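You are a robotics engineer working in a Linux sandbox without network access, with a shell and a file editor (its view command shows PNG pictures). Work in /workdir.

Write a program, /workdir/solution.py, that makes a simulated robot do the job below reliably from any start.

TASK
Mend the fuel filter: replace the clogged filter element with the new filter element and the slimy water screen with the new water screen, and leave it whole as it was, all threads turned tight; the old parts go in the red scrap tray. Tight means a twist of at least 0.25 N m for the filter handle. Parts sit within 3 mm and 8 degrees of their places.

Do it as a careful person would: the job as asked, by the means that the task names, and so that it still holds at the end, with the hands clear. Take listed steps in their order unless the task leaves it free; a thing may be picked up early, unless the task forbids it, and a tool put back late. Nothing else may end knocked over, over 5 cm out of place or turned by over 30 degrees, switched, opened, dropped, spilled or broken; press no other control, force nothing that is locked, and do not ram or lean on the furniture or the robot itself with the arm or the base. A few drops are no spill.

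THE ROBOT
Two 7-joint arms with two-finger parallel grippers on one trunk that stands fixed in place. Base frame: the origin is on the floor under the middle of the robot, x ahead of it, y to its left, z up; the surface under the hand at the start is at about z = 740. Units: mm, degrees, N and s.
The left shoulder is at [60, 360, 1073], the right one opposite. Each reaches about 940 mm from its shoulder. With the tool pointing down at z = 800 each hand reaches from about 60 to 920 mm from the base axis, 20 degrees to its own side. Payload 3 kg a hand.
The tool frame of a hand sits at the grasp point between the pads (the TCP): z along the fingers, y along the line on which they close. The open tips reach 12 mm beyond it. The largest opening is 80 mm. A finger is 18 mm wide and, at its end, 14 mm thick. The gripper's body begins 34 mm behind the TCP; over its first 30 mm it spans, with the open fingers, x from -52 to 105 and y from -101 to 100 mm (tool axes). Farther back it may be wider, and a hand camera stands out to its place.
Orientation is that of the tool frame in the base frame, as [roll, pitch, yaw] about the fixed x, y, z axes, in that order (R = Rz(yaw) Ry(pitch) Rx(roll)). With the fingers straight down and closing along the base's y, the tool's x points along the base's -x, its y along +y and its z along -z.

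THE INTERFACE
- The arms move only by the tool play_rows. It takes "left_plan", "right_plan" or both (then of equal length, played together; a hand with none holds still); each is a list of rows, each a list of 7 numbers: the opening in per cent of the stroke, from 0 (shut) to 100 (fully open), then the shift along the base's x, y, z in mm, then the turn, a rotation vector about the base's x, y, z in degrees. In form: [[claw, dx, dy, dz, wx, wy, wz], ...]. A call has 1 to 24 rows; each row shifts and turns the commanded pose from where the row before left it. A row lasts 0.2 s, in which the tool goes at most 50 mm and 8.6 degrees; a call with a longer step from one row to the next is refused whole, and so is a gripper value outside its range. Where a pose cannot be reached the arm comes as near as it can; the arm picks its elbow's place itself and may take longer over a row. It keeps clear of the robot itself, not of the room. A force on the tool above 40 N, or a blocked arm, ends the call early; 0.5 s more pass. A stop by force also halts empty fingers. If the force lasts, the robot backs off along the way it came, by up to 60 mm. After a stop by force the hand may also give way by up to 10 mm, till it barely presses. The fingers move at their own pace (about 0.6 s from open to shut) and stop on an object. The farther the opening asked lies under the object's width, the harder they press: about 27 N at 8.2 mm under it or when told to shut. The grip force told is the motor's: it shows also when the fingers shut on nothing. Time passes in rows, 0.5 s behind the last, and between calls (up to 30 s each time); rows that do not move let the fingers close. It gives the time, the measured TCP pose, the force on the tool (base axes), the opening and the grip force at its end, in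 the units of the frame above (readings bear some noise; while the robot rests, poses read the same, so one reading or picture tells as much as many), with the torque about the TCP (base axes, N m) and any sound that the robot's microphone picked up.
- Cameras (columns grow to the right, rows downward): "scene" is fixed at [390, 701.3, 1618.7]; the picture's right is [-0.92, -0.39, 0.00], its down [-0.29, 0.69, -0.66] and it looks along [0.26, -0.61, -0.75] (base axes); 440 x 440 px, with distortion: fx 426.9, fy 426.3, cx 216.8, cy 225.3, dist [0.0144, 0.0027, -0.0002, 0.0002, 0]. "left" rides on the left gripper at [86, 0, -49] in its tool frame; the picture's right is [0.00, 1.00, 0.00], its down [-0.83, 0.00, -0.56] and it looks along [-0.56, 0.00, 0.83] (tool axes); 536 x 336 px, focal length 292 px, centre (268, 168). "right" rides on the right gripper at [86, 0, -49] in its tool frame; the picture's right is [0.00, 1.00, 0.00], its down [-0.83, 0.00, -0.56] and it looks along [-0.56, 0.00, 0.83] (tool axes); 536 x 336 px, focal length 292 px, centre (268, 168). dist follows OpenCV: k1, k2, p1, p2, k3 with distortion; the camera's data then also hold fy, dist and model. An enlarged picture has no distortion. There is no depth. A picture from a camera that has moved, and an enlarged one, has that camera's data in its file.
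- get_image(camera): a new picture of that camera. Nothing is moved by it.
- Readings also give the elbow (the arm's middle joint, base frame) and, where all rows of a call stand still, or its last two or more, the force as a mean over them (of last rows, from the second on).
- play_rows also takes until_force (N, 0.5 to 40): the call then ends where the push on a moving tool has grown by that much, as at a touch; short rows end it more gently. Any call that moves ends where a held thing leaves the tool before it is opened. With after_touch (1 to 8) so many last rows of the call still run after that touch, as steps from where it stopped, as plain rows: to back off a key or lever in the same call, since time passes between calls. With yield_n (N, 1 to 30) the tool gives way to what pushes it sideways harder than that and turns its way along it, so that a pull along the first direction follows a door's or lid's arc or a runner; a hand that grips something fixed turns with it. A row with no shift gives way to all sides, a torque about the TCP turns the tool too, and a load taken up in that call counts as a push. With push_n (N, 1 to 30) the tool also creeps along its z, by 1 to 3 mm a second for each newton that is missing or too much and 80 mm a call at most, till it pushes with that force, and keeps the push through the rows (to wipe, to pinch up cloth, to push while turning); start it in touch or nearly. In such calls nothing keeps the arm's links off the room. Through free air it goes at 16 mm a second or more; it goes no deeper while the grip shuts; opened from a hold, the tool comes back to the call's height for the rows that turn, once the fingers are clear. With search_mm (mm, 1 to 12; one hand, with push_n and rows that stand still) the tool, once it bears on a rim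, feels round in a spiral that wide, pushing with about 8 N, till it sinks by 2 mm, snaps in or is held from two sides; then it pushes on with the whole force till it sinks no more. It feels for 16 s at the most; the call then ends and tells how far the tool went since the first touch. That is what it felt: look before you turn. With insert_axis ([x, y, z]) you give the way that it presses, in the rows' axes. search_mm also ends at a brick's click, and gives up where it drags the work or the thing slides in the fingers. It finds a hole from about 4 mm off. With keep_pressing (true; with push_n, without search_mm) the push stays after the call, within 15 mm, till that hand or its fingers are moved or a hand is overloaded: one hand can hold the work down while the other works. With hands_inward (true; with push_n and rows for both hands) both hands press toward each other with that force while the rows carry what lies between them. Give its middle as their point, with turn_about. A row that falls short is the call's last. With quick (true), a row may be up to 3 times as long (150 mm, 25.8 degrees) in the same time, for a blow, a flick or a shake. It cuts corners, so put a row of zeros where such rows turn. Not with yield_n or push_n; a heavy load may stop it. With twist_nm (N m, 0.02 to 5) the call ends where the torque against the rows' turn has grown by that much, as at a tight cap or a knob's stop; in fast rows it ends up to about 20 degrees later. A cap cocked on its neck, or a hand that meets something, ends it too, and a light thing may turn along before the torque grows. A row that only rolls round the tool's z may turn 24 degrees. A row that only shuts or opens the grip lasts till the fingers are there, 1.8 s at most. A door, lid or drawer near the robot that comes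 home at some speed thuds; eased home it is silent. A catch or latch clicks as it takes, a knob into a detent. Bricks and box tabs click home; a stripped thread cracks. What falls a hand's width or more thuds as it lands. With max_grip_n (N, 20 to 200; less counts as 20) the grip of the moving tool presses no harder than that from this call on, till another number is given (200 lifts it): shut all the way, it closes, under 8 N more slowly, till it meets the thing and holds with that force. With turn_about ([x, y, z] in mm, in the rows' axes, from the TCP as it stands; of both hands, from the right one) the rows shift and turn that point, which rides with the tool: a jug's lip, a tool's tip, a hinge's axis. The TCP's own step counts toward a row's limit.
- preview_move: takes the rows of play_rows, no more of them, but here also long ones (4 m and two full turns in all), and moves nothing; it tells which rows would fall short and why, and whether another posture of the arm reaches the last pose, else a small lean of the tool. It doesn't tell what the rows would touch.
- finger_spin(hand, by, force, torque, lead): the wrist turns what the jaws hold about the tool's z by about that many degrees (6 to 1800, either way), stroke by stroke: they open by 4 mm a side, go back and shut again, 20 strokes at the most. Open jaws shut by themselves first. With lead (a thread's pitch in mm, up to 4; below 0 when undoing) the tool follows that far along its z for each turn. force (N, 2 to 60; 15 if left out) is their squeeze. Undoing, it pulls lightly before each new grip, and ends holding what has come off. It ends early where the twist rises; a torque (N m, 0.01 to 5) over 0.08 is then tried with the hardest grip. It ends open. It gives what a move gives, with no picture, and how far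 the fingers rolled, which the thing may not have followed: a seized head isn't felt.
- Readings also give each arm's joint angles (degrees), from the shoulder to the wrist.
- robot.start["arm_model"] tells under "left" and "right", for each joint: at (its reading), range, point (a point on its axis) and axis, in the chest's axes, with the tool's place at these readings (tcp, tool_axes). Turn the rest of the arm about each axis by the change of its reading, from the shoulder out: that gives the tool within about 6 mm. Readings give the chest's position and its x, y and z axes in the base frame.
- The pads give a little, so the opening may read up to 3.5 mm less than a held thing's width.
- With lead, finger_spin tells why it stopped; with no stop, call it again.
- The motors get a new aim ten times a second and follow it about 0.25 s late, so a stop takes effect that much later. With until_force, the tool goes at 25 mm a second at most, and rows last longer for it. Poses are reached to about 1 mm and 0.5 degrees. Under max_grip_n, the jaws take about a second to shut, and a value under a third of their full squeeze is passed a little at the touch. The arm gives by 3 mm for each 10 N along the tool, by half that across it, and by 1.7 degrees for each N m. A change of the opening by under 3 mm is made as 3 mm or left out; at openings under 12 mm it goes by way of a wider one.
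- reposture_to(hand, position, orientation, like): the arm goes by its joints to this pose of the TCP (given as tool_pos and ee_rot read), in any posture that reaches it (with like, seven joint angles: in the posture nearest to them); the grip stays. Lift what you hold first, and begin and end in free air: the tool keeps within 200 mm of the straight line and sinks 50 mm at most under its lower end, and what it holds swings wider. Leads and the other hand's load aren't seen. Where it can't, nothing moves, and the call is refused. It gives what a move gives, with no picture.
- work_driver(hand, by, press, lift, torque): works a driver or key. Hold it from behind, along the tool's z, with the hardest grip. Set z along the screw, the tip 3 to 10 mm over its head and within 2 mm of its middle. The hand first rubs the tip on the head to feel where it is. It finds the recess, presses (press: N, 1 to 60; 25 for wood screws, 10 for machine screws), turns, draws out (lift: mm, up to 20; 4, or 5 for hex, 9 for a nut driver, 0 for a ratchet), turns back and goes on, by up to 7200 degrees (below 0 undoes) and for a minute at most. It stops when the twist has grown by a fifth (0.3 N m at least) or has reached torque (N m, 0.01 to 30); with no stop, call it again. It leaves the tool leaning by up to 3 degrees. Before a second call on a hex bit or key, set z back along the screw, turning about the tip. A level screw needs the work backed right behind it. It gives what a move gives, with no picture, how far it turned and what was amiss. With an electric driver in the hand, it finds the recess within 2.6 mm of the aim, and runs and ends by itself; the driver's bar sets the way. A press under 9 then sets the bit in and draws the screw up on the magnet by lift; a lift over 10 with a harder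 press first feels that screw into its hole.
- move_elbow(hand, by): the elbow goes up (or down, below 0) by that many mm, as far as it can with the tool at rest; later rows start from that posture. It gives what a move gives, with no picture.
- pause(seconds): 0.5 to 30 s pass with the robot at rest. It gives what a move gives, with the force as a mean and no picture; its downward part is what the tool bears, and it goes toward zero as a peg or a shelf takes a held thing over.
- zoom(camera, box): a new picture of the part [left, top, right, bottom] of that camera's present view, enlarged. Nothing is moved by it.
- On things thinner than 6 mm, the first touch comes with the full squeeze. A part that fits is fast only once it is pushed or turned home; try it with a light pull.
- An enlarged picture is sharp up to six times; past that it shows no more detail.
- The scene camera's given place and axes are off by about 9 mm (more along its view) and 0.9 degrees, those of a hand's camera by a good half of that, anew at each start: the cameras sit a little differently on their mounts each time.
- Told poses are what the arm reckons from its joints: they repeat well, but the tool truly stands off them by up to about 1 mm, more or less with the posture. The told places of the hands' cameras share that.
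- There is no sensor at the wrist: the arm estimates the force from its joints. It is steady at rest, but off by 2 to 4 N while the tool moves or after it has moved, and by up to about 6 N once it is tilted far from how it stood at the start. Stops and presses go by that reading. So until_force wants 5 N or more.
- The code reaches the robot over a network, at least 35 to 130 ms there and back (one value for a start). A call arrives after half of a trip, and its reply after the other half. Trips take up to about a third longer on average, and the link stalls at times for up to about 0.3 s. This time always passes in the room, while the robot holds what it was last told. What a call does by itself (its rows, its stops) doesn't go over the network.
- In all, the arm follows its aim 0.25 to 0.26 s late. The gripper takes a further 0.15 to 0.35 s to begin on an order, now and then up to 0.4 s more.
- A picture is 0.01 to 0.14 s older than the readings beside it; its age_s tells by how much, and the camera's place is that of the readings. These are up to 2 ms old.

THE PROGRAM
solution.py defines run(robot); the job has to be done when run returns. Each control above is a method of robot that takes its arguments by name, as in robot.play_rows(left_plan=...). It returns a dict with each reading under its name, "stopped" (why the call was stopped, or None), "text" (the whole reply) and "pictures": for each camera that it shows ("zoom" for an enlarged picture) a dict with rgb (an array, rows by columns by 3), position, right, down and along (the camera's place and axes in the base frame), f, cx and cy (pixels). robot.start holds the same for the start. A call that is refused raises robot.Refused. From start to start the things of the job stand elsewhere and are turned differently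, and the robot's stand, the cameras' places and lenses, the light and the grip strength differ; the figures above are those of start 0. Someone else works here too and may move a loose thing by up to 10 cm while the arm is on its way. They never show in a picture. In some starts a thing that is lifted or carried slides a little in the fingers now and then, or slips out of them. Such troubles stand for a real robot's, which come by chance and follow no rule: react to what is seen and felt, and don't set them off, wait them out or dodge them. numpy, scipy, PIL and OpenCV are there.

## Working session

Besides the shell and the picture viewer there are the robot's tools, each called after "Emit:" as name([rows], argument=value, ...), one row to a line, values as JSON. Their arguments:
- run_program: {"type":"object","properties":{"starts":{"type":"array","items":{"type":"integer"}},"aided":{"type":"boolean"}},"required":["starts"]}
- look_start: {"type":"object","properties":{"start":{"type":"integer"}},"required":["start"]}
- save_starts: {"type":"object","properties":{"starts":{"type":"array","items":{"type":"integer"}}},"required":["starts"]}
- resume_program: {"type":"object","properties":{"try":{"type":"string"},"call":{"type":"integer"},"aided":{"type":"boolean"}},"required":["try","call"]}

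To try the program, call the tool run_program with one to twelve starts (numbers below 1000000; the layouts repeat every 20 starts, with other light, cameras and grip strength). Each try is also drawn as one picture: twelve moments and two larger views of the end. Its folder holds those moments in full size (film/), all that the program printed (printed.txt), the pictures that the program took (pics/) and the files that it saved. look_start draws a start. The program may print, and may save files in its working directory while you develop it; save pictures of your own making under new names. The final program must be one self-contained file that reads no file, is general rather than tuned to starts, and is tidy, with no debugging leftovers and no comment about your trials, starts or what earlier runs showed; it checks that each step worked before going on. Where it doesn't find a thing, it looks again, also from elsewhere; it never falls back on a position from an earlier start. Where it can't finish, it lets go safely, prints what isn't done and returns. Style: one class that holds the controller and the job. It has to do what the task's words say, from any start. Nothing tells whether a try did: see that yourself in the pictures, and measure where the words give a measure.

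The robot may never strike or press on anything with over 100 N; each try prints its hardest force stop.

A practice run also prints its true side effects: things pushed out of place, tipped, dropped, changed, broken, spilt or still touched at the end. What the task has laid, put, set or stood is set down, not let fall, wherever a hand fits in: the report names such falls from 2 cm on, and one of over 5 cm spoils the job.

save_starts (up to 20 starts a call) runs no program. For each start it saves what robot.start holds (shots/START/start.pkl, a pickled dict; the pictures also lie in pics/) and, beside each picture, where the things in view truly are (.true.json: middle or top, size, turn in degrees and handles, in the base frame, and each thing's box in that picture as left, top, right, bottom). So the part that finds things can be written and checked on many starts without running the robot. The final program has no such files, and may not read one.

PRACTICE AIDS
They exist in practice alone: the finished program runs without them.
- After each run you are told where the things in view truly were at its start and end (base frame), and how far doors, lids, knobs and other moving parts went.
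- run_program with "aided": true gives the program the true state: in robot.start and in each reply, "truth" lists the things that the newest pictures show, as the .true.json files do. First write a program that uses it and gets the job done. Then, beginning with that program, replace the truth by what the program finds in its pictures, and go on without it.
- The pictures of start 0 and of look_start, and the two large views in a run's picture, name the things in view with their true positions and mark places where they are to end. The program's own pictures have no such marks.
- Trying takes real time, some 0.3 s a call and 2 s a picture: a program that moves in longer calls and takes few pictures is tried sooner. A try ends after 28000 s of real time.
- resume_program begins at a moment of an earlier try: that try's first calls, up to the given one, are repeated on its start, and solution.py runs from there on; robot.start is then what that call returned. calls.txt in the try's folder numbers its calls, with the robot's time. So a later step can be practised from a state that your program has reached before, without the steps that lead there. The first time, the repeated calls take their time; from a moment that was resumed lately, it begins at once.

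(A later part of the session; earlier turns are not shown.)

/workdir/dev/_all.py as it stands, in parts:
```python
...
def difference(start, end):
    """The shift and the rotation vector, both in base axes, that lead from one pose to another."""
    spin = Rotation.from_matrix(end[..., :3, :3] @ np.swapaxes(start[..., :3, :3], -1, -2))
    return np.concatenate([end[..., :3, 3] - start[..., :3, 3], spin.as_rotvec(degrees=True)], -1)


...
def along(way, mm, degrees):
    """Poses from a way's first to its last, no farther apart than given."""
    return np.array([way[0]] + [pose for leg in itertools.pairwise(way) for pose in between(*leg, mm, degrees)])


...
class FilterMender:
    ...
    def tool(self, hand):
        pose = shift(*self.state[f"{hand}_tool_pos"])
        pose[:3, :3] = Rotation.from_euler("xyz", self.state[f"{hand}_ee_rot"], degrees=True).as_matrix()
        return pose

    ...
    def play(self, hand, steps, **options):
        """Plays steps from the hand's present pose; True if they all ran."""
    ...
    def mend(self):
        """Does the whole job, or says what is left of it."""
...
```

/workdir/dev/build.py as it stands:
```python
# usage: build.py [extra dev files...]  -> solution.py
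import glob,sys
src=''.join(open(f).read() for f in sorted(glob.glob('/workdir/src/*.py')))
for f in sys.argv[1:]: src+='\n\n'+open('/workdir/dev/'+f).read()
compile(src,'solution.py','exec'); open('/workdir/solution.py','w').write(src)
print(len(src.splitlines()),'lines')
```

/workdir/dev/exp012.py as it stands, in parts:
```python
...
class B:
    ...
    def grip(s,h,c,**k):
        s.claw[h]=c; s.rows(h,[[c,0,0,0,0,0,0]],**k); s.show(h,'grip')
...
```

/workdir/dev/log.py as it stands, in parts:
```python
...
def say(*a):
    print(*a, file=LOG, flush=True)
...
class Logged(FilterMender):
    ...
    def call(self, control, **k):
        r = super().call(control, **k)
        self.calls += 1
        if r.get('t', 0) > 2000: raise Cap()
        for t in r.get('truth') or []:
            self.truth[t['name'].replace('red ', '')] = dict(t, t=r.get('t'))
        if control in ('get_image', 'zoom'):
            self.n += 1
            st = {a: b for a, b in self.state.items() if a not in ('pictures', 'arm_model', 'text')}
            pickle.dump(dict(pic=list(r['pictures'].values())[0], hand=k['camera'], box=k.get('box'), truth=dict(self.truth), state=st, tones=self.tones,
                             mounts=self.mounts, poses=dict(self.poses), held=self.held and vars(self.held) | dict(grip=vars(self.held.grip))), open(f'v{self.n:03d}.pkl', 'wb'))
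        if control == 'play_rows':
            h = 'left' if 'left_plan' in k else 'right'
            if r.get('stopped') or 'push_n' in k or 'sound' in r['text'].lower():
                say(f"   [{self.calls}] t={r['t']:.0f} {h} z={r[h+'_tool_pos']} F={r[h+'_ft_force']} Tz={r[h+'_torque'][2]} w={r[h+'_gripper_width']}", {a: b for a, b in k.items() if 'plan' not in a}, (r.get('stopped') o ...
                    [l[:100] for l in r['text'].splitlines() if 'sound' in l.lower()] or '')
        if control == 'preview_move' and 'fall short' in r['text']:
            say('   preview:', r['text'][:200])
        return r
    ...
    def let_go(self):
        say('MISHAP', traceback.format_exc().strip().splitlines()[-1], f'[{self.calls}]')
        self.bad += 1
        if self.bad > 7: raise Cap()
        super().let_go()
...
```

View /workdir/dev/m.png

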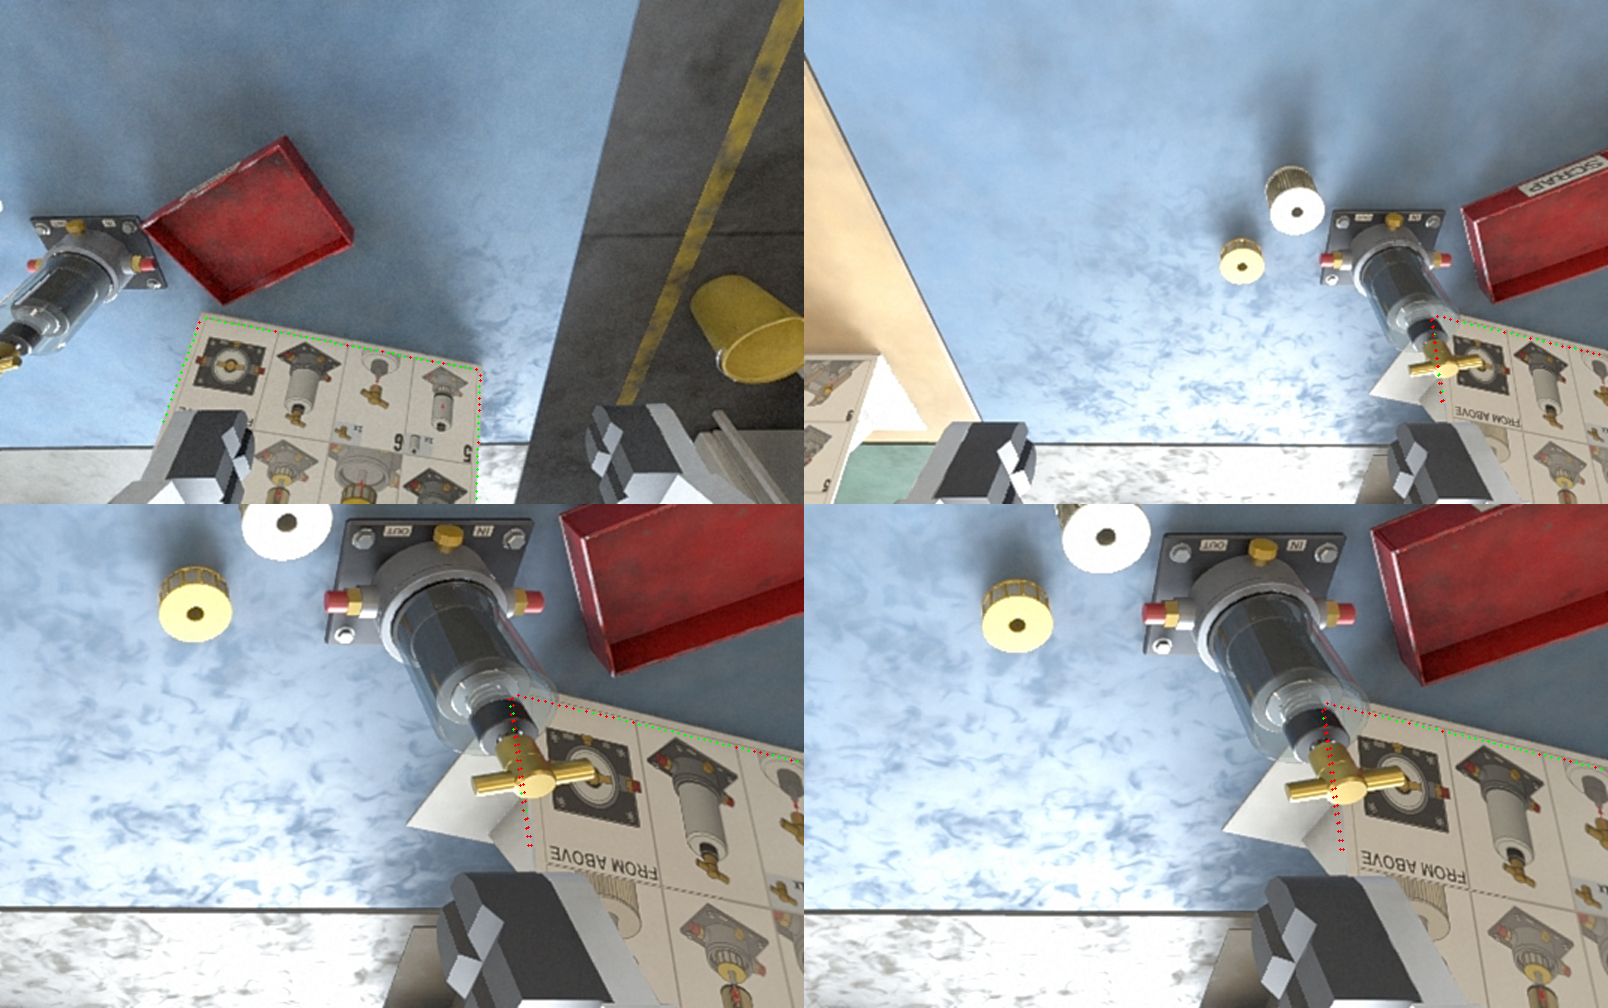

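```bash
cd /workdir && sed -n 240,330p runs/021_start67/log.txt | grep -v "leaflet\|rec v.*s=0.[0-4]" | cut -c1-190; cat > dev/torture.py <<'EOF'
import random
class Torture(Logged):
    drops = 0; pending = None; MAXD = 3
    def pick_up(self, plan):
        super().pick_up(plan)
    def deliver(self, place):
        if self.drops < self.MAXD and self.rng.random() < 0.38:
            self.pending = self.rng.random()
        try: super().deliver(place)
        finally: self.pending = None
    def move(self, hand, *way):
        if self.pending is not None and self.held and len(way) > 2:
            poses = along([self.tool(hand), *way], 30, 8)
            k = int(self.pending * (len(poses) - 1)); self.pending = None; self.drops += 1
            steps = difference(poses[:-1], poses[1:])
            if k: self.play(hand, steps[:k])
            rows = self.rows(hand, list(steps[k:k + 2]) + [np.zeros(6)] * 5)
            for r in rows[hand + '_plan'][:5]: r[0] = min(100, (self.held.grip.width + 9) / 0.8)
            say('TORTURE drop', self.held.name, 'at', self.tool(hand)[:3, 3])
            self.call('play_rows', **rows)
            self.play(hand, np.zeros((4, 6)))
        super().move(hand, *way)
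def run(robot):
    m = Torture(robot); m.truth = {t['name'].replace('red ', ''): t for t in robot.start.get('truth') or []}
    m.rng = random.Random(int(robot.start['pictures']['left']['rgb'].sum()))
    try: m.mend()
    except Cap: say('CAPPED'); print('capped')
    say('end t', m.state['t'], 'cpu', time.process_time(), 'calls', m.calls, 'pics', m.n)
EOF
sed -i 's/self.bad > 7/self.bad > 11/; s/> 2000: raise/> 2200: raise/' dev/log.py; python dev/build.py log.py torture.py
```

```text
  rec v233 filter handle n=1 s=0.78 at [ 676.5 -397.3  754. ] err [-4.5  1.7 -0.   0. ]
  rec v234 filter handle n=1 s=0.77 at [ 676.3 -397.   754. ] err [-4.7  2.  -0.   0. ]
[547] t=967 plan filter cover -> post cpu=0.0 None
[549] t=996 plan filter cover -> table cpu=1.2 ('left', 45, -67, [125.0, 57.0, -135.0, 138.0, -8.0, 88.0, 88.0], array([450.8, 312.8, 854. ]))
  rec v238 filter cover n=1 s=0.98 at [451.3 433.4 778.4] err [ 0.3 -0.6  2.4  1.6]
  pinch filter cover 31.1 39.8 [-0.6, -1.8, 2.4]
   [561] t=1015 left z=[451.4, 312.3, 864.0] F=[2.2, 0.7, 0.0] Tz=-0.4 w=31.1 {'until_force': 7} stopped in row 17 (left hand): the force on the tool changed by as muc 
  release filter cover [451.4 312.3 864. ] [2.2, 0.7, 0.0]
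  rec v239 filter cover n=1 s=1.18 at [443.7 307.5 799.3] err [-1.3  1.5  0.5  0. ]
  rec v242 filter handle n=1 s=0.84 at [ 676.1 -397.1  754. ] err [-4.9  1.9 -0.   0. ]
  rec v243 filter handle n=1 s=0.82 at [ 676.1 -397.   754. ] err [-4.9  2.  -0.   0. ]
[576] t=1033 plan filter cover -> post cpu=0.3 ('left', 0, -150, [57.0, -46.0, -36.0, 139.0, -25.0, 82.0, 64.0], array([639.4, -89.8, 899.4]))
  rec v247 filter cover n=1 s=0.81 at [443.6 306.5 799.3] err [-1.4  0.5  0.5  0. ]
  pinch filter cover 31.1 40.1 [1.1, -1.5, 2.0]
  post shift [-0.4 -0.1] held err [-0.3  0.6  0.3  0.2]
   [591] t=1062 left z=[639.8, -90.5, 899.7] F=[-0.1, 0.4, 2.4] Tz=-0.15 w=31.1 {'until_force': 7} stopped in row 12 (left hand): the force on the tool changed by as muc 
  release filter cover [639.8 -90.5 899.7] [-0.1, 0.4, 2.4]
  rec v249 filter cover n=1 s=0.92 at [639.1 -90.  842.2] err [-0.9  0.   1.4  0.1]
  rec v252 filter handle n=1 s=0.76 at [ 676.3 -397.2  754. ] err [-4.7  1.8 -0.   0. ]
  rec v253 filter handle n=1 s=0.75 at [ 676.2 -397.1  754. ] err [-4.8  1.9 -0.   0. ]
[606] t=1084 plan filter handle -> post cpu=0.2 ('right', 0, -75, [-33.0, -43.0, 33.0, 139.0, 22.0, 80.0, -116.0], array([639.4, -89.8, 918.9]))
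  rec v257 filter handle n=1 s=1.04 at [ 680.1 -399.3  753.9] err [-0.9 -0.3 -0.1  0. ]
  post shift [-0.9 -0.1] held err [ 1.5 -2.1 -0.5  0.1]
   [621] t=1104 right z=[639.5, -90.6, 930.4] F=[1.0, -0.7, -2.1] Tz=-0.05 w=21.6 {'until_force': 7} stopped in row 9 (right hand): the force on the tool changed by as muc 
   [622] t=1122 right z=[640.1, -91.4, 924.1] F=[-6.7, 0.8, 8.7] Tz=0.11 w=21.6 {'push_n': 10, 'search_mm': 7, 'insert_axis': [0, 0, -1]}  
  release filter handle [640.1 -91.4 924.1] [-7.4, 0.3, 10.7]
  rec v259 filter handle n=1 s=1.02 at [639.4 -89.6 920. ] err [-0.6  0.4 -1.   0.1]
[633] t=1137 plan filter handle -> None cpu=0.1 ('right', 0, -76, [65.0, -51.0, -41.0, 138.0, -31.0, 85.0, -65.0], [])
  rec v262 filter handle n=1 s=1.06 at [639.2 -89.6 919.6] err [-0.8  0.4 -1.4  0. ]
  post shift [-0.3 -0.5]
   [689] t=1236 right z=[639.8, -89.8, 919.5] F=[1.8, 0.9, 0.3] Tz=-0.03 w=21.4 {'twist_nm': 0.5} stopped in row 3 (right hand): the torque grew by the amount asked; th 
   [700] t=1245 right z=[640.1, -89.8, 919.6] F=[1.4, 2.3, -1.8] Tz=-0.05 w=21.6 {'twist_nm': 0.5} stopped in row 3 (right hand): the torque grew by the amount asked; th 
  rec v263 filter handle n=1 s=0.97 at [640.1 -89.7 913.2] err [ 0.1  0.3 -1.8  0.1]
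end t 1260.0 cpu 413.159559141 calls 711 pics 265
1664 lines
```

Emit:
run_program(starts=[61,62,64,66,68,69,70,71,73,74,76,77], aided=true)

```text
start 61: the program ran to its end; ended at 963 s after 650 calls; force stops 1, the hardest at 40 N; side effects: fs element old was dropped, not set down; picture: runs/022_start61/film.png
truly, at the start (base frame, mm): new water screen middle [776.0, -162.0, 752.0], turned 116.0 degrees; new filter element middle [563.0, -84.0, 768.0], turned 113.0 degrees; spring plate middle [740.0, 10.0, 871.0], turned -90.0 degrees; filter cover middle [740.0, 10.0, 841.0], turned -90.0 degrees; filter handle middle [740.0, 10.0, 915.0], turned -90.0 degrees; clogged filter element middle [740.0, 10.0, 834.0], turned -90.0 degrees; slimy water screen middle [740.0, 10.0, 794.0], turned -90.0 degrees; red scrap tray top [737.0, 263.0, 744.0], turned -85.0 degrees
truly, at the end (base frame, mm): new water screen middle [741.0, 10.0, 794.0], turned 112.0 degrees; new filter element middle [740.0, 11.0, 834.0], turned 117.0 degrees; spring plate middle [740.0, 10.0, 871.0], turned -85.0 degrees; filter cover middle [740.0, 10.0, 841.0], turned -84.0 degrees; filter handle middle [740.0, 10.0, 915.0], turned 62.0 degrees; clogged filter element middle [743.0, 203.0, 772.0], turned -90.0 degrees; slimy water screen middle [735.0, 293.0, 756.0], turned -121.0 degrees; red scrap tray top [737.0, 263.0, 744.0], turned -85.0 degrees
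Mishap: the filter cover is not in the fingers.
Mishap: the clogged filter element is not in the fingers.
Mishap: the new water screen is not in the fingers.
Mishap: the new water screen is not in the fingers.
The filter is mended, and the old parts are scrapped.

start 62: the program ran to its end; ended at 750 s after 569 calls; force stops 0; side effects: none; picture: runs/022_start62/film.png
truly, at the start (base frame, mm): new water screen middle [548.0, -161.0, 752.0], turned 7.0 degrees; new filter element middle [752.0, -28.0, 768.0], turned -169.0 degrees; spring plate middle [640.0, 10.0, 871.0], turned -90.0 degrees; filter cover middle [640.0, 10.0, 841.0], turned -90.0 degrees; filter handle middle [640.0, 10.0, 915.0], turned -90.0 degrees; clogged filter element middle [640.0, 10.0, 834.0], turned -90.0 degrees; slimy water screen middle [640.0, 10.0, 794.0], turned -90.0 degrees; red scrap tray top [657.0, 198.0, 744.0], turned -100.0 degrees; scrap tray middle [657.0, 198.0, 757.0], turned -100.0 degrees
truly, at the end (base frame, mm): new water screen middle [641.0, 10.0, 794.0], turned 11.0 degrees; new filter element middle [640.0, 11.0, 834.0], turned -172.0 degrees; spring plate middle [778.0, 5.0, 755.0], turned 36.0 degrees; filter cover middle [770.0, -220.0, 799.0], turned -86.0 degrees; filter handle middle [449.0, 11.0, 754.0], turned 90.0 degrees; clogged filter element middle [664.0, 250.0, 772.0], turned -90.0 degrees; slimy water screen middle [648.0, 168.0, 771.0], turned 121.0 degrees; red scrap tray top [657.0, 198.0, 744.0], turned -100.0 degrees
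Mishap: the spring plate is not in the fingers.
Mishap: the slimy water screen is not in the fingers.
Mishap: neither hand can take the spring plate.
Mishap: neither hand can take the spring plate.
Mishap: neither hand can take the spring plate.
Mishap: neither hand can take the spring plate.
Mishap: neither hand can take the spring plate.
Mishap: neither hand can take the spring plate.
Not done: take the spring plate to the post; take the filter cover to the post; take the filter handle to the post; tighten the handle.

start 64: the program ran to its end; ended at 853 s after 564 calls; force stops 0; side effects: fs screen old was dropped, not set down; picture: runs/022_start64/film.png
truly, at the start (base frame, mm): new water screen middle [621.0, -314.0, 752.0], turned 37.0 degrees; new filter element middle [515.0, -148.0, 768.0], turned -96.0 degrees; spring plate middle [640.0, -40.0, 871.0], turned -90.0 degrees; filter cover middle [640.0, -40.0, 841.0], turned -90.0 degrees; filter handle middle [640.0, -40.0, 915.0], turned -90.0 degrees; clogged filter element middle [640.0, -40.0, 834.0], turned -90.0 degrees; slimy water screen middle [640.0, -40.0, 794.0], turned -90.0 degrees; red scrap tray top [498.0, 139.0, 744.0], turned -58.0 degrees; leaflet middle [849.0, 300.0, 873.0], turned -108.0 degrees
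truly, at the end (base frame, mm): new water screen middle [641.0, -40.0, 794.0], turned -82.0 degrees; new filter element middle [641.0, -39.0, 834.0], turned -91.0 degrees; spring plate middle [640.0, -39.0, 871.0], turned -89.0 degrees; filter cover middle [640.0, -40.0, 841.0], turned -90.0 degrees; filter handle middle [640.0, -40.0, 915.0], turned 70.0 degrees; clogged filter element middle [469.0, 185.0, 772.0], turned -90.0 degrees; slimy water screen middle [513.0, 119.0, 756.0], turned -130.0 degrees; red scrap tray top [498.0, 139.0, 744.0], turned -58.0 degrees; scrap tray middle [498.0, 139.0, 757.0], turned -58.0 degrees
Mishap: the filter handle is not in the fingers.
Mishap: the slimy water screen is not in the fingers.
Mishap: the new water screen is not in the fingers.
The filter is mended, and the old parts are scrapped.

start 66: the program ran to its end; ended at 785 s after 698 calls; force stops 0; side effects: none; picture: runs/022_start66/film.png
truly, at the start (base frame, mm): new water screen middle [779.0, -92.0, 752.0], turned -156.0 degrees; new filter element middle [585.0, -184.0, 768.0], turned -110.0 degrees; spring plate middle [640.0, -40.0, 871.0], turned -90.0 degrees; filter cover middle [640.0, -40.0, 841.0], turned -90.0 degrees; filter handle middle [640.0, -40.0, 915.0], turned -90.0 degrees; clogged filter element middle [640.0, -40.0, 834.0], turned -90.0 degrees; slimy water screen middle [640.0, -40.0, 794.0], turned -90.0 degrees; red scrap tray top [627.0, 237.0, 744.0], turned -63.0 degrees; scrap tray middle [627.0, 237.0, 757.0], turned -63.0 degrees; leaflet middle [847.0, 275.0, 873.0], turned -90.0 degrees
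truly, at the end (base frame, mm): new water screen middle [705.0, -74.0, 760.0], turned -24.0 degrees; new filter element middle [585.0, -184.0, 768.0], turned -110.0 degrees; spring plate middle [472.0, -390.0, 749.0], turned -90.0 degrees; filter cover middle [771.0, -280.0, 799.0], turned -90.0 degrees; filter handle middle [460.0, -38.0, 754.0], turned 104.0 degrees; clogged filter element middle [629.0, 180.0, 772.0], turned -91.0 degrees; slimy water screen middle [621.0, 271.0, 756.0], turned 36.0 degrees; red scrap tray top [627.0, 237.0, 744.0], turned -63.0 degrees
Mishap: the filter cover is not in the fingers.
Mishap: the new water screen is not in the fingers.
Mishap: the new water screen is nowhere to be seen.
Mishap: the new water screen is nowhere to be seen.
Mishap: the new water screen is nowhere to be seen.
Mishap: the new water screen is nowhere to be seen.
Mishap: the new water screen is nowhere to be seen.
Not done: take the new water screen to the post; take the new filter element to the post; take the spring plate to the post; take the filter cover to the post; take the filter handle to the post; tighten the handle.

start 68: the program ran to its end; ended at 697 s after 431 calls; force stops 0; side effects: fs element old was dropped, not set down; picture: runs/022_start68/film.png
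truly, at the start (base frame, mm): new water screen middle [417.0, -205.0, 752.0], turned 70.0 degrees; new filter element middle [770.0, 20.0, 768.0], turned -27.0 degrees; spring plate middle [640.0, 10.0, 871.0], turned -90.0 degrees; filter cover middle [640.0, 10.0, 841.0], turned -90.0 degrees; filter handle middle [640.0, 10.0, 915.0], turned -90.0 degrees; clogged filter element middle [640.0, 10.0, 834.0], turned -90.0 degrees; slimy water screen middle [640.0, 10.0, 794.0], turned -90.0 degrees; red scrap tray top [576.0, 295.0, 744.0], turned -101.0 degrees; scrap tray middle [576.0, 295.0, 757.0], turned -101.0 degrees
truly, at the end (base frame, mm): new water screen middle [640.0, 10.0, 794.0], turned 70.0 degrees; new filter element middle [640.0, 10.0, 834.0], turned -20.0 degrees; spring plate middle [639.0, 10.0, 871.0], turned -91.0 degrees; filter cover middle [640.0, 11.0, 841.0], turned -86.0 degrees; filter handle middle [640.0, 10.0, 915.0], turned 63.0 degrees; clogged filter element middle [563.0, 244.0, 772.0], turned -90.0 degrees; slimy water screen middle [578.0, 324.0, 756.0], turned -146.0 degrees; red scrap tray top [576.0, 295.0, 744.0], turned -101.0 degrees; scrap tray middle [576.0, 295.0, 757.0], turned -101.0 degrees
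Mishap: the filter handle is not in the fingers.
Mishap: the filter cover is not in the fingers.
Mishap: the clogged filter element is not in the fingers.
The filter is mended, and the old parts are scrapped.

start 69: the program ran to its end; ended at 1018 s after 693 calls; force stops 0; side effects: fs element old was dropped, not set down; picture: runs/022_start69/film.png
truly, at the start (base frame, mm): new water screen middle [666.0, -3.0, 752.0], turned 110.0 degrees; new filter element middle [854.0, -196.0, 768.0], turned 60.0 degrees; spring plate middle [740.0, -90.0, 871.0], turned -90.0 degrees; filter cover middle [740.0, -90.0, 841.0], turned -90.0 degrees; filter handle middle [740.0, -90.0, 915.0], turned -90.0 degrees; clogged filter element middle [740.0, -90.0, 834.0], turned -90.0 degrees; slimy water screen middle [740.0, -90.0, 794.0], turned -90.0 degrees; red scrap tray top [742.0, 189.0, 744.0], turned -63.0 degrees
truly, at the end (base frame, mm): new water screen middle [739.0, -90.0, 794.0], turned 108.0 degrees; new filter element middle [740.0, -90.0, 834.0], turned -21.0 degrees; spring plate middle [741.0, -90.0, 871.0], turned -92.0 degrees; filter cover middle [740.0, -89.0, 841.0], turned -87.0 degrees; filter handle middle [740.0, -90.0, 915.0], turned 59.0 degrees; clogged filter element middle [750.0, 151.0, 772.0], turned -156.0 degrees; slimy water screen middle [706.0, 243.0, 771.0], turned 47.0 degrees; red scrap tray top [742.0, 189.0, 744.0], turned -63.0 degrees
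Mishap: the filter cover is not in the fingers.
Mishap: the clogged filter element is not in the fingers.
Mishap: the new filter element is not in the fingers.
Mishap: the right hand was stopped: stopped in row 2 (right hand): the arm was blocked (hand on something outside); the commanded pose is now the measured one.
Mishap: the handle is tight but not seen to be down.
Mishap: neither hand can turn the handle.
Mishap: neither hand can turn the handle.
Mishap: neither hand can turn the handle.
Mishap: neither hand can turn the handle.
Mishap: neither hand can turn the handle.
Not done: tighten the handle.

start 70: the program ran to its end; ended at 445 s after 265 calls; force stops 0; side effects: fs element old was dropped, not set down; picture: runs/022_start70/film.png
truly, at the start (base frame, mm): new water screen middle [649.0, -284.0, 752.0], turned -165.0 degrees; new filter element middle [782.0, -118.0, 768.0], turned 19.0 degrees; spring plate middle [690.0, -40.0, 871.0], turned -90.0 degrees; filter cover middle [690.0, -40.0, 841.0], turned -90.0 degrees; filter handle middle [690.0, -40.0, 915.0], turned -90.0 degrees; clogged filter element middle [690.0, -40.0, 834.0], turned -90.0 degrees; slimy water screen middle [690.0, -40.0, 794.0], turned -90.0 degrees; red scrap tray top [719.0, 203.0, 744.0], turned -97.0 degrees
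truly, at the end (base frame, mm): new water screen middle [649.0, -284.0, 752.0], turned -165.0 degrees; new filter element middle [782.0, -118.0, 768.0], turned 19.0 degrees; spring plate middle [780.0, -261.0, 749.0], turned -90.0 degrees; filter cover middle [452.0, -80.0, 799.0], turned -95.0 degrees; filter handle middle [573.0, -38.0, 751.0], turned 104.0 degrees; clogged filter element middle [713.0, 162.0, 772.0], turned -89.0 degrees; slimy water screen middle [690.0, -39.0, 794.0], turned -90.0 degrees; red scrap tray top [719.0, 203.0, 744.0], turned -97.0 degrees
Mishap: the filter handle is not in the fingers.
Mishap: the clogged filter element is not in the fingers.
Mishap: the left hand was stopped: stopped in row 1 (left hand): the arm was blocked (forearm on something outside); the commanded pose is now the measured one.
Mishap: the left hand was stopped: stopped in row 1 (left hand): the arm was blocked (forearm on something outside); the commanded pose is now the measured one.
Mishap: the left hand was stopped: stopped in row 1 (left hand): the arm was blocked (forearm on something outside); the commanded pose is now the measured one.
Mishap: the left hand was stopped: stopped in row 1 (left hand): the arm was blocked (forearm on something outside); the commanded pose is now the measured one.
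Mishap: the left hand was stopped: stopped in row 1 (left hand): the arm was blocked (forearm on something outside); the commanded pose is now the measured one.
Not done: take the slimy water screen to the scrap tray; take the new water screen to the post; take the new filter element to the post; take the spring plate to the post; take the filter cover to the post; take the filter handle to the post; tighten the handle.

start 71: the program ran to its end; ended at 1206 s after 872 calls; force stops 0; side effects: none; picture: runs/022_start71/film.png
truly, at the start (base frame, mm): new water screen middle [766.0, -209.0, 752.0], turned -79.0 degrees; new filter element middle [878.0, -211.0, 768.0], turned -121.0 degrees; spring plate middle [690.0, -40.0, 871.0], turned -90.0 degrees; filter cover middle [690.0, -40.0, 841.0], turned -90.0 degrees; filter handle middle [690.0, -40.0, 915.0], turned -90.0 degrees; clogged filter element middle [690.0, -40.0, 834.0], turned -90.0 degrees; slimy water screen middle [690.0, -40.0, 794.0], turned -90.0 degrees; red scrap tray top [653.0, 257.0, 744.0], turned -70.0 degrees; scrap tray middle [653.0, 257.0, 757.0], turned -70.0 degrees
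truly, at the end (base frame, mm): new water screen middle [690.0, -39.0, 794.0], turned 110.0 degrees; new filter element middle [691.0, -40.0, 834.0], turned -114.0 degrees; spring plate middle [690.0, -39.0, 871.0], turned -90.0 degrees; filter cover middle [690.0, -40.0, 841.0], turned -46.0 degrees; filter handle middle [690.0, -40.0, 915.0], turned 33.0 degrees; clogged filter element middle [674.0, 208.0, 772.0], turned -94.0 degrees; slimy water screen middle [646.0, 286.0, 756.0], turned -86.0 degrees; red scrap tray top [653.0, 257.0, 744.0], turned -70.0 degrees
Mishap: the filter handle is not in the fingers.
Mishap: the clogged filter element is not in the fingers.
Mishap: the new water screen is not in the fingers.
Mishap: the filter cover is not in the fingers.
The filter is mended, and the old parts are scrapped.

start 73: the program ran to its end; ended at 864 s after 556 calls; force stops 0; side effects: fs screen old was dropped, not set down; picture: runs/022_start73/film.png
truly, at the start (base frame, mm): new water screen middle [776.0, -3.0, 752.0], turned -88.0 degrees; new filter element middle [611.0, -112.0, 768.0], turned -166.0 degrees; spring plate middle [640.0, 60.0, 871.0], turned -90.0 degrees; filter cover middle [640.0, 60.0, 841.0], turned -90.0 degrees; filter handle middle [640.0, 60.0, 915.0], turned -90.0 degrees; clogged filter element middle [640.0, 60.0, 834.0], turned -90.0 degrees; slimy water screen middle [640.0, 60.0, 794.0], turned -90.0 degrees; red scrap tray top [630.0, 326.0, 744.0], turned -128.0 degrees; scrap tray middle [630.0, 326.0, 757.0], turned -128.0 degrees; leaflet middle [873.0, 336.0, 873.0], turned -94.0 degrees
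truly, at the end (base frame, mm): new water screen middle [640.0, 61.0, 794.0], turned -91.0 degrees; new filter element middle [640.0, 59.0, 834.0], turned -166.0 degrees; spring plate middle [640.0, 60.0, 871.0], turned -90.0 degrees; filter cover middle [640.0, 61.0, 841.0], turned -95.0 degrees; filter handle middle [640.0, 60.0, 915.0], turned 75.0 degrees; clogged filter element middle [596.0, 281.0, 772.0], turned -90.0 degrees; slimy water screen middle [639.0, 270.0, 771.0], turned -128.0 degrees; red scrap tray top [630.0, 326.0, 744.0], turned -128.0 degrees
Mishap: the filter handle is not in the fingers.
Mishap: the spring plate is not in the fingers.
Mishap: the clogged filter element is not in the fingers.
Mishap: the slimy water screen is not in the fingers.
Mishap: the filter cover is not in the fingers.
The filter is mended, and the old parts are scrapped.

start 74: the program ran to its end; ended at 1012 s after 772 calls; force stops 0; side effects: none; picture: runs/022_start74/film.png
truly, at the start (base frame, mm): new water screen middle [757.0, -93.0, 752.0], turned -127.0 degrees; new filter element middle [564.0, -37.0, 768.0], turned -22.0 degrees; spring plate middle [790.0, 60.0, 871.0], turned -90.0 degrees; filter cover middle [790.0, 60.0, 841.0], turned -90.0 degrees; filter handle middle [790.0, 60.0, 915.0], turned -90.0 degrees; clogged filter element middle [790.0, 60.0, 834.0], turned -90.0 degrees; slimy water screen middle [790.0, 60.0, 794.0], turned -90.0 degrees; red scrap tray top [719.0, 343.0, 744.0], turned -67.0 degrees; scrap tray middle [719.0, 343.0, 757.0], turned -67.0 degrees
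truly, at the end (base frame, mm): new water screen middle [789.0, 60.0, 794.0], turned -132.0 degrees; new filter element middle [791.0, 61.0, 834.0], turned -14.0 degrees; spring plate middle [789.0, 61.0, 871.0], turned -90.0 degrees; filter cover middle [790.0, 60.0, 841.0], turned -59.0 degrees; filter handle middle [790.0, 60.0, 915.0], turned 61.0 degrees; clogged filter element middle [737.0, 296.0, 772.0], turned -90.0 degrees; slimy water screen middle [707.0, 368.0, 756.0], turned -117.0 degrees; red scrap tray top [719.0, 343.0, 744.0], turned -67.0 degrees
Mishap: the filter cover cannot be taken to the table as it is held.
Mishap: the filter cover cannot be taken to the table as it is held.
Mishap: the filter cover is not in the fingers.
Mishap: the slimy water screen is not in the fingers.
Mishap: the new water screen is not in the fingers.
The filter is mended, and the old parts are scrapped.

start 76: the program ran to its end; ended at 706 s after 449 calls; force stops 0; side effects: none; picture: runs/022_start76/film.png
truly, at the start (base frame, mm): new water screen middle [757.0, -38.0, 752.0], turned 73.0 degrees; new filter element middle [622.0, -158.0, 768.0], turned 24.0 degrees; spring plate middle [640.0, 10.0, 871.0], turned -90.0 degrees; filter cover middle [640.0, 10.0, 841.0], turned -90.0 degrees; filter handle middle [640.0, 10.0, 915.0], turned -90.0 degrees; clogged filter element middle [640.0, 10.0, 834.0], turned -90.0 degrees; slimy water screen middle [640.0, 10.0, 794.0], turned -90.0 degrees; red scrap tray top [540.0, 265.0, 744.0], turned -71.0 degrees; scrap tray middle [540.0, 265.0, 757.0], turned -71.0 degrees
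truly, at the end (base frame, mm): new water screen middle [641.0, 11.0, 794.0], turned 49.0 degrees; new filter element middle [640.0, 11.0, 834.0], turned 19.0 degrees; spring plate middle [640.0, 10.0, 871.0], turned -90.0 degrees; filter cover middle [640.0, 9.0, 841.0], turned -89.0 degrees; filter handle middle [640.0, 10.0, 915.0], turned 55.0 degrees; clogged filter element middle [556.0, 214.0, 772.0], turned -90.0 degrees; slimy water screen middle [530.0, 290.0, 756.0], turned -112.0 degrees; red scrap tray top [540.0, 265.0, 744.0], turned -71.0 degrees; scrap tray middle [540.0, 265.0, 757.0], turned -71.0 degrees
Mishap: the filter handle is not in the fingers.
Mishap: the spring plate is not in the fingers.
Mishap: the slimy water screen is not in the fingers.
The filter is mended, and the old parts are scrapped.

start 77: the program ran to its end; ended at 661 s after 400 calls; force stops 0; side effects: none; picture: runs/022_start77/film.png
truly, at the start (base frame, mm): new water screen middle [818.0, -211.0, 752.0], turned 150.0 degrees; new filter element middle [745.0, -344.0, 768.0], turned 26.0 degrees; spring plate middle [790.0, -40.0, 871.0], turned -90.0 degrees; filter cover middle [790.0, -40.0, 841.0], turned -90.0 degrees; filter handle middle [790.0, -40.0, 915.0], turned -90.0 degrees; clogged filter element middle [790.0, -40.0, 834.0], turned -90.0 degrees; slimy water screen middle [790.0, -40.0, 794.0], turned -90.0 degrees; red scrap tray top [802.0, 209.0, 744.0], turned -53.0 degrees; scrap tray middle [802.0, 209.0, 757.0], turned -53.0 degrees
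truly, at the end (base frame, mm): new water screen middle [789.0, -40.0, 794.0], turned 146.0 degrees; new filter element middle [790.0, -39.0, 834.0], turned 30.0 degrees; spring plate middle [790.0, -40.0, 871.0], turned -90.0 degrees; filter cover middle [790.0, -40.0, 841.0], turned -85.0 degrees; filter handle middle [790.0, -40.0, 921.0], turned 90.0 degrees; clogged filter element middle [837.0, 167.0, 772.0], turned -101.0 degrees; slimy water screen middle [782.0, 232.0, 756.0], turned -91.0 degrees; red scrap tray top [802.0, 209.0, 744.0], turned -53.0 degrees
Mishap: the new water screen is not in the fingers.
Mishap: the filter cover is not in the fingers.
Mishap: neither hand can turn the handle.
Mishap: neither hand can turn the handle.
Mishap: neither hand can turn the handle.
Mishap: neither hand can turn the handle.
Mishap: neither hand can turn the handle.
Mishap: neither hand can turn the handle.
Not done: tighten the handle.
```

```bash
cd /workdir; f() { grep -v "leaflet\|rec v.*s=0.[0-3]" runs/022_start$1/log.txt | cut -c1-${2:-230}; }; echo == 77; f 77 300 | tail -32 | head -18; echo == 70; f 70 | tail -42 | head -24; echo == 74; f 74 330 | grep -n -B8 -A6 "cannot be taken" | cut -c1-300 | awk 'NR<14 || !/preview/' | head -50
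```

```text
== 77
  rec v62 spring plate n=1 s=1.32 at [790.7 -39.2 871.6] err [0.7 0.8 0.8 0. ]
[335] t=561 plan filter cover -> post cpu=5.4 ('right', -10, 180, [36.0, -38.0, -22.0, 141.0, -18.0, 66.0, 23.0], array([790.2, -39.4, 900.5]))
  rec v65 filter cover n=1 s=1.12 at [ 480.3 -178.3  799.2] err [-1.7  0.7  0.5  0. ]
  pinch filter cover 31.5 23.7 [-0.8, -3.3, 2.4]
   [342] t=570 right z=[480.1, -178.0, 903.6] F=[0.9, -0.9, -0.2] Tz=-0.14 w=22.0 {} stopped in row 2 (right hand): the held thing left the tool; the comma 
MISHAP RuntimeError: the filter cover is not in the fingers [342]
  rec v68 filter cover n=1 s=1.19 at [ 481.3 -176.8  799.2] err [-1.7  1.2  0.5  0. ]
[350] t=589 plan filter cover -> post cpu=6.3 ('right', -10, -139, [6.0, -35.0, 3.0, 142.0, 8.0, 65.0, -34.0], array([790.2, -39.4, 900.5]))
  rec v69 filter cover n=1 s=1.19 at [ 482.2 -177.9  799.2] err [-0.8  0.1  0.5  0. ]
  pinch filter cover 31.2 23.7 [1.6, -2.5, -1.4]
  post shift [-0.7 -0.6] held err [ 0.4 -0.8  1.2  0. ]
  release filter cover [790.  -40.3 900.9] [-0.7, -2.0, 4.3]
  rec v71 filter cover n=1 s=1.00 at [789.2 -40.2 840.9] err [-0.8 -0.2  0.3  0.5]
[380] t=633 plan filter handle -> post cpu=0.2 ('right', 0, -92, [24.0, -36.0, -12.0, 140.0, -7.0, 76.0, -72.0], array([790.2, -39.4, 919. ]))
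  rec v74 filter handle n=1 s=1.14 at [570.6 -48.4 753.8] err [0.6 0.6 0.  0. ]
  post shift [ 0.2 -0.3] held err [-0.1  0.7 -1.1  0.3]
   [392] t=650 right z=[789.8, -39.6, 923.9] F=[-0.8, -3.3, 0.6] Tz=0.0 w=21.7 {'until_force': 7} stopped in row 10 (right hand): the force on the tool changed by as mu 
  release filter handle [789.8 -39.6 923.9] [-0.8, -3.3, 0.6]
== 70
   [165] t=294 right z=[779.4, -260.9, 760.3] F=[1.1, -0.3, 0.9] Tz=-0.1 w=24.8 {'until_force': 7} stopped in row 22 (right hand): the force on the tool changed by as mu 
  release spring plate [ 779.4 -260.9  760.3] [1.1, -0.3, 0.9]
  rec v29 spring plate n=1 s=1.17 at [ 779.7 -261.6  748.8] err [-0.3 -0.6 -0.   0. ]
  rec v33 spring plate n=2 s=0.87 at [ 775.  -259.7  748.7] err [-5.   1.3 -0.1  0. ]
[177] t=310 plan clogged filter element -> scrap tray cpu=1.4 ('left', 50, 0, [17.0, -28.0, -12.0, 142.0, -32.0, 17.0, -149.0], array([709. , 148.5, 790. ]))
  rec v34 clogged filter element n=1 s=1.04 at [689.  -39.  831.7] err [-1.   1.  -2.3  0.1]
  post shift [0.2 0.4]
  pinch clogged filter element 55.2 36.3 [-0.2, 1.1, -0.4]
TORTURE drop clogged filter element at [706.8 121.1 958.2]
MISHAP RuntimeError: the clogged filter element is not in the fingers [190]
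  rec v38 spring plate n=2 s=1.01 at [ 775.5 -260.6  748.6] err [-4.5  0.4 -0.2  0. ]
  rec v40 clogged filter element n=2 s=1.03 at [709.8 162.4 771.8] err [-3.2  0.4 -0.2  0. ]
[201] t=348 plan slimy water screen -> scrap tray cpu=0.8 ('left', 25, 30, [-1.0, -28.0, -1.0, 135.0, -80.0, 27.0, -92.0], array([718.6, 228.9, 765. ]))
  rec v41 slimy water screen n=1 s=1.12 at [688.8 -39.1 792.2] err [-1.2 -0.1 -1.8  0.2]
  post shift [-0.2  0.6]
   [205] t=354 left z=[641.6, -66.6, 824.9] F=[0.5, 2.8, -1.5] Tz=-0.2 w=75.0 {} stopped in row 1 (left hand): the arm was blocked (forearm on somethin 
MISHAP RuntimeError: the left hand was stopped: stopped in row 1 (left hand): the arm was blocked (forearm on something outside); the commanded pose is now the measured one [205]
  rec v45 spring plate n=2 s=1.08 at [ 775.7 -260.8  748.5] err [-4.3  0.2 -0.3  0. ]
[215] t=369 plan slimy water screen -> scrap tray cpu=0.6 ('left', 25, 30, [-1.0, -28.0, -1.0, 135.0, -80.0, 27.0, -92.0], array([718.6, 228.9, 765. ]))
  rec v46 slimy water screen n=1 s=1.13 at [690.  -38.6 791.5] err [-0.   0.4 -2.5  0.3]
  post shift [-0.2  0.7]
   [219] t=375 left z=[644.4, -66.0, 826.8] F=[0.4, 1.9, -1.7] Tz=0.03 w=75.0 {} stopped in row 1 (left hand): the arm was blocked (forearm on somethin 
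MISHAP RuntimeError: the left hand was stopped: stopped in row 1 (left hand): the arm was blocked (forearm on something outside); the commanded pose is now the measured one [219]
  rec v50 spring plate n=2 s=1.00 at [ 775.9 -260.8  748.4] err [-4.1  0.2 -0.4  0. ]
== 74
56-   preview: left hand would fall short: row 1, 2, 3, 4 (row 1: joint 4 at its end (1 is at the shoulder); short by 464.0 mm and 29.0 degrees; another posture of the arm reaches the last pose)
57-   preview: left hand would fall short: row 1, 2, 3, 4 (row 1: joint 4 at its end (1 is at the shoulder); short by 411.0 mm and 101.0 degrees; another posture of the arm reaches the last pose)
58-   preview: left hand would fall short: row 1, 2, 3, 4 (row 1: joint 4 at its end (1 is at the shoulder); short by 411.0 mm and 72.0 degrees; another posture of the arm reaches the last pose)
59-   preview: left hand would fall short: row 1, 2, 3, 4 (row 1: joint 4 at its end (1 is at the shoulder); short by 340.0 mm and 86.0 degrees; another posture of the arm reaches the last pose)
60-   preview: left hand would fall short: row 1, 2, 3, 4 (row 1: joint 4 at its end (1 is at the shoulder); short by 518.0 mm and 43.0 degrees; another posture of the arm reaches the last pose)
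61-   preview: left hand would fall short: row 1, 2, 3, 4 (row 1: joint 4 at its end (1 is at the shoulder); short by 518.0 mm and 43.0 degrees; another posture of the arm reaches the last pose)
62-   preview: left hand would fall short: row 1, 2, 3, 4 (row 1: joint 4 at its end (1 is at the shoulder); short by 339.0 mm and 100.0 degrees; another posture of the arm reaches the last pose)
63-   preview: left hand would fall short: row 1, 2, 3, 4 (row 1: joint 4 at its end (1 is at the shoulder); short by 464.0 mm and 43.0 degrees; another posture of the arm reaches the last pose)
64:MISHAP RuntimeError: the filter cover cannot be taken to the table as it is held [185]
65-   preview: left hand would fall short: row 1, 2, 3, 4 (row 1: joint 4 at its end (1 is at the shoulder); short by 411.0 mm and 0.0 degrees; another posture of the arm reaches the last pose)
66-   preview: left hand would fall short: row 1, 2, 3, 4 (row 1: joint 4 at its end (1 is at the shoulder); short by 340.0 mm and 0.0 degrees; another posture of the arm reaches the last pose)
67-   preview: left hand would fall short: row 1, 2, 3, 4 (row 1: joint 4 at its end (1 is at the shoulder); short by 411.0 mm and 14.0 degrees; another posture of the arm reaches the last pose)
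68-   preview: left hand would fall short: row 1, 2, 3, 4 (row 1: joint 4 at its end (1 is at the shoulder); short by 411.0 mm and 15.0 degrees; another posture of the arm reaches the last pose)
--
152:MISHAP RuntimeError: the filter cover cannot be taken to the table as it is held [290]
```

```bash
cd /workdir && f() { grep -v "leaflet\|rec v.*s=0.[0-3]" runs/022_start$1/log.txt | cut -c1-${2:-230}; }; echo == 69; f 69 | grep -B12 -A12 "was stopped"; f 69 | grep -B10 -A12 "tight but"; echo == 62; f 62 | grep -B8 -A8 -m1 "neither"
```

```text
== 69
  rec v123 clogged filter element n=2 s=0.83 at [752.3 153.2 770. ] err [ 2.3  2.2 -2.  -0.5]
  rec v125 clogged filter element n=2 s=0.64 at [ 757.9 -217.7  767.9] err [   7.9 -368.7   -4.1    0. ]
  rec v127 clogged filter element n=2 s=0.63 at [751.3 152.3 771.8] err [ 1.3  1.3 -0.2  0. ]
  rec v137 new filter element n=2 s=0.77 at [ 757.9 -217.8  767.9] err [-0.1 -0.8 -0.1  0. ]
  rec v150 new filter element n=2 s=1.02 at [ 759.3 -215.   767.9] err [ 1.3  2.  -0.1  0. ]
[386] t=580 plan new filter element -> post cpu=0.1 None
[388] t=583 plan new filter element -> table cpu=1.0 ('right', 90, 138, [30.0, -37.0, -16.0, 140.0, -10.0, 76.0, 60.0], array([450. ,  30. , 777.5]))
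  rec v153 new filter element n=1 s=1.04 at [ 758.2 -216.   766.4] err [ 0.2  1.  -1.6  0.8]
  pinch new filter element 54.4 40.1 [0.9, -0.3, -0.7]
   [402] t=606 right z=[450.1, 30.9, 773.4] F=[-3.2, 0.0, -0.7] Tz=-0.29 w=54.4 {'until_force': 7} stopped in row 22 (right hand): the force on the tool changed by as mu 
  release new filter element [450.1  30.9 773.4] [-3.2, 0.0, -0.7]
   [404] t=609 right z=[484.4, -5.7, 794.7] F=[-1.5, -1.7, -1.0] Tz=-0.49 w=77.3 {} stopped in row 2 (right hand): the arm was blocked (hand on something  
MISHAP RuntimeError: the right hand was stopped: stopped in row 2 (right hand): the arm was blocked (hand on something outside); the commanded pose is now the measured one [404]
  rec v157 clogged filter element n=2 s=0.83 at [752.1 152.9 769.9] err [ 2.1  1.9 -2.1 -0.6]
  rec v159 clogged filter element n=2 s=0.59 at [751.  152.1 771.8] err [ 1.   1.1 -0.2  0. ]
  rec v163 clogged filter element n=2 s=0.90 at [462.1  24.7 767.8] err [-287.9 -126.3   -4.2  -90. ]
  rec v167 new filter element n=2 s=1.28 at [461.9  24.5 767.9] err [   0.9    0.5   -0.1 -180. ]
[424] t=634 plan new filter element -> post cpu=0.5 ('right', 50, -30, [71.0, -54.0, -47.0, 137.0, -86.0, 74.0, -100.0], array([740. , -89.3, 852. ]))
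  rec v168 new filter element n=1 s=1.20 at [460.1  27.3 767.9] err [  -0.9    3.3   -0.1 -180. ]
  pinch new filter element 54.8 42.3 [0.6, -2.4, -0.2]
  post shift [0.4 3. ] held err [  -0.8    2.    -0.8 -179.6]
   [439] t=656 right z=[739.8, -87.2, 941.3] F=[-0.4, -3.8, -1.4] Tz=-0.03 w=54.8 {'until_force': 7} stopped in row 15 (right hand): the force on the tool changed by as mu 
   [440] t=664 right z=[738.3, -88.6, 861.1] F=[1.5, -0.9, -0.4] Tz=0.01 w=54.8 {'push_n': 10, 'search_mm': 7, 'insert_axis': [0, 0, -1]}  
  release new filter element [738.5 -88.6 851.8] [-0.3, -0.6, 2.6]
  rec v170 new filter element n=1 s=0.90 at [739.8 -87.  833.5] err [  -0.2    3.    -0.5 -179.3]
   [550] t=824 right z=[739.6, -88.4, 924.9] F=[0.7, -1.2, -1.9] Tz=-0.22 w=21.5 {'until_force': 7} stopped in row 10 (right hand): the force on the tool changed by as mu 
  release filter handle [739.6 -88.4 924.9] [0.7, -1.2, -1.9]
  rec v213 filter handle n=1 s=1.06 at [740.8 -89.8 922.3] err [0.8 0.2 1.5 0.2]
  rec v217 clogged filter element n=2 s=0.84 at [752.2 152.9 769.9] err [ 2.2  1.9 -2.1 -0.4]
  rec v219 clogged filter element n=2 s=0.57 at [751.1 152.  771.8] err [ 1.1  1.  -0.2  0. ]
[570] t=849 plan filter handle -> None cpu=0.1 ('right', 0, -91, [68.0, -53.0, -43.0, 138.0, -33.0, 87.0, -48.0], [])
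  rec v226 filter handle n=1 s=1.12 at [741.2 -89.7 923.9] err [1.2 0.3 3.2 0.2]
  post shift [1.4 1.5]
   [630] t=949 right z=[740.3, -88.1, 921.3] F=[1.0, 1.1, -1.9] Tz=-0.18 w=21.8 {'twist_nm': 0.5} stopped in row 6 (right hand): the torque grew by the amount asked; th 
  rec v227 filter handle n=1 s=1.03 at [739.8 -88.9 917.4] err [-0.2  1.1  2.7  0. ]
MISHAP RuntimeError: the handle is tight but not seen to be down [638]
  rec v231 clogged filter element n=2 s=0.76 at [752.  152.7 770.2] err [ 2.   1.7 -1.8 -0.3]
  rec v233 clogged filter element n=2 s=0.55 at [751.2 152.1 771.8] err [ 1.2  1.1 -0.2  0. ]
[653] t=962 plan filter handle -> None cpu=0.2 None
MISHAP RuntimeError: neither hand can turn the handle [653]
  rec v241 clogged filter element n=2 s=0.80 at [752.2 152.8 770. ] err [ 2.2  1.8 -2.  -0.4]
  rec v243 clogged filter element n=2 s=0.54 at [751.1 151.8 771.8] err [ 1.1  0.8 -0.2  0. ]
[663] t=962 plan filter handle -> None cpu=0.1 None
MISHAP RuntimeError: neither hand can turn the handle [663]
  rec v251 clogged filter element n=2 s=0.81 at [752.1 152.8 770.1] err [ 2.1  1.8 -1.9 -0.4]
  rec v253 clogged filter element n=2 s=0.55 at [751.2 151.9 771.8] err [ 1.2  0.9 -0.2  0. ]
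[673] t=962 plan filter handle -> None cpu=0.1 None
MISHAP RuntimeError: neither hand can turn the handle [673]
== 62
  rec v61 new filter element n=1 s=1.20 at [751.7 -30.  767.9] err [-0.3 -1.  -0.1  0. ]
  pinch new filter element 55.6 26.0 [-1.3, 0.1, 1.8]
  post shift [ 0.6 -0.3] held err [-0.5 -1.4 -0.4  0.2]
   [302] t=497 right z=[640.4, 10.0, 852.2] F=[-1.2, 0.3, 2.1] Tz=0.1 w=55.6 {'until_force': 7} stopped in row 2 (right hand): the force on the tool changed by as muc 
  release new filter element [640.4  10.  852.2] [-1.2, 0.3, 2.1]
  rec v63 new filter element n=1 s=1.00 at [640.6   9.7 834. ] err [ 0.6 -1.3 -0.   0.1]
[310] t=506 plan spring plate -> post cpu=0.1 None
[310] t=506 plan spring plate -> table cpu=0.3 None
MISHAP RuntimeError: neither hand can take the spring plate [310]
  rec v66 spring plate n=1 s=0.87 at [584.1 213.1 755.1] err [-193.9  208.1    0.1    1. ]
  rec v67 spring plate n=1 s=0.69 at [561.6 180.6 755.1] err [-216.4  175.6    0.1    1. ]
  rec v69 spring plate n=2 s=0.57 at [558.3 158.2 755.1] err [-219.7  153.2    0.1    1. ]
  rec v77 spring plate n=2 s=1.10 at [773.3   4.1 755. ] err [-4.7 -0.9 -0.   1. ]
  rec v84 spring plate n=2 s=0.95 at [790.1 230.1 755.1] err [ 12.1 225.1   0.1   1. ]
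[337] t=530 plan spring plate -> post cpu=0.0 None
[337] t=530 plan spring plate -> table cpu=0.2 None
MISHAP RuntimeError: neither hand can take the spring plate [337]
```

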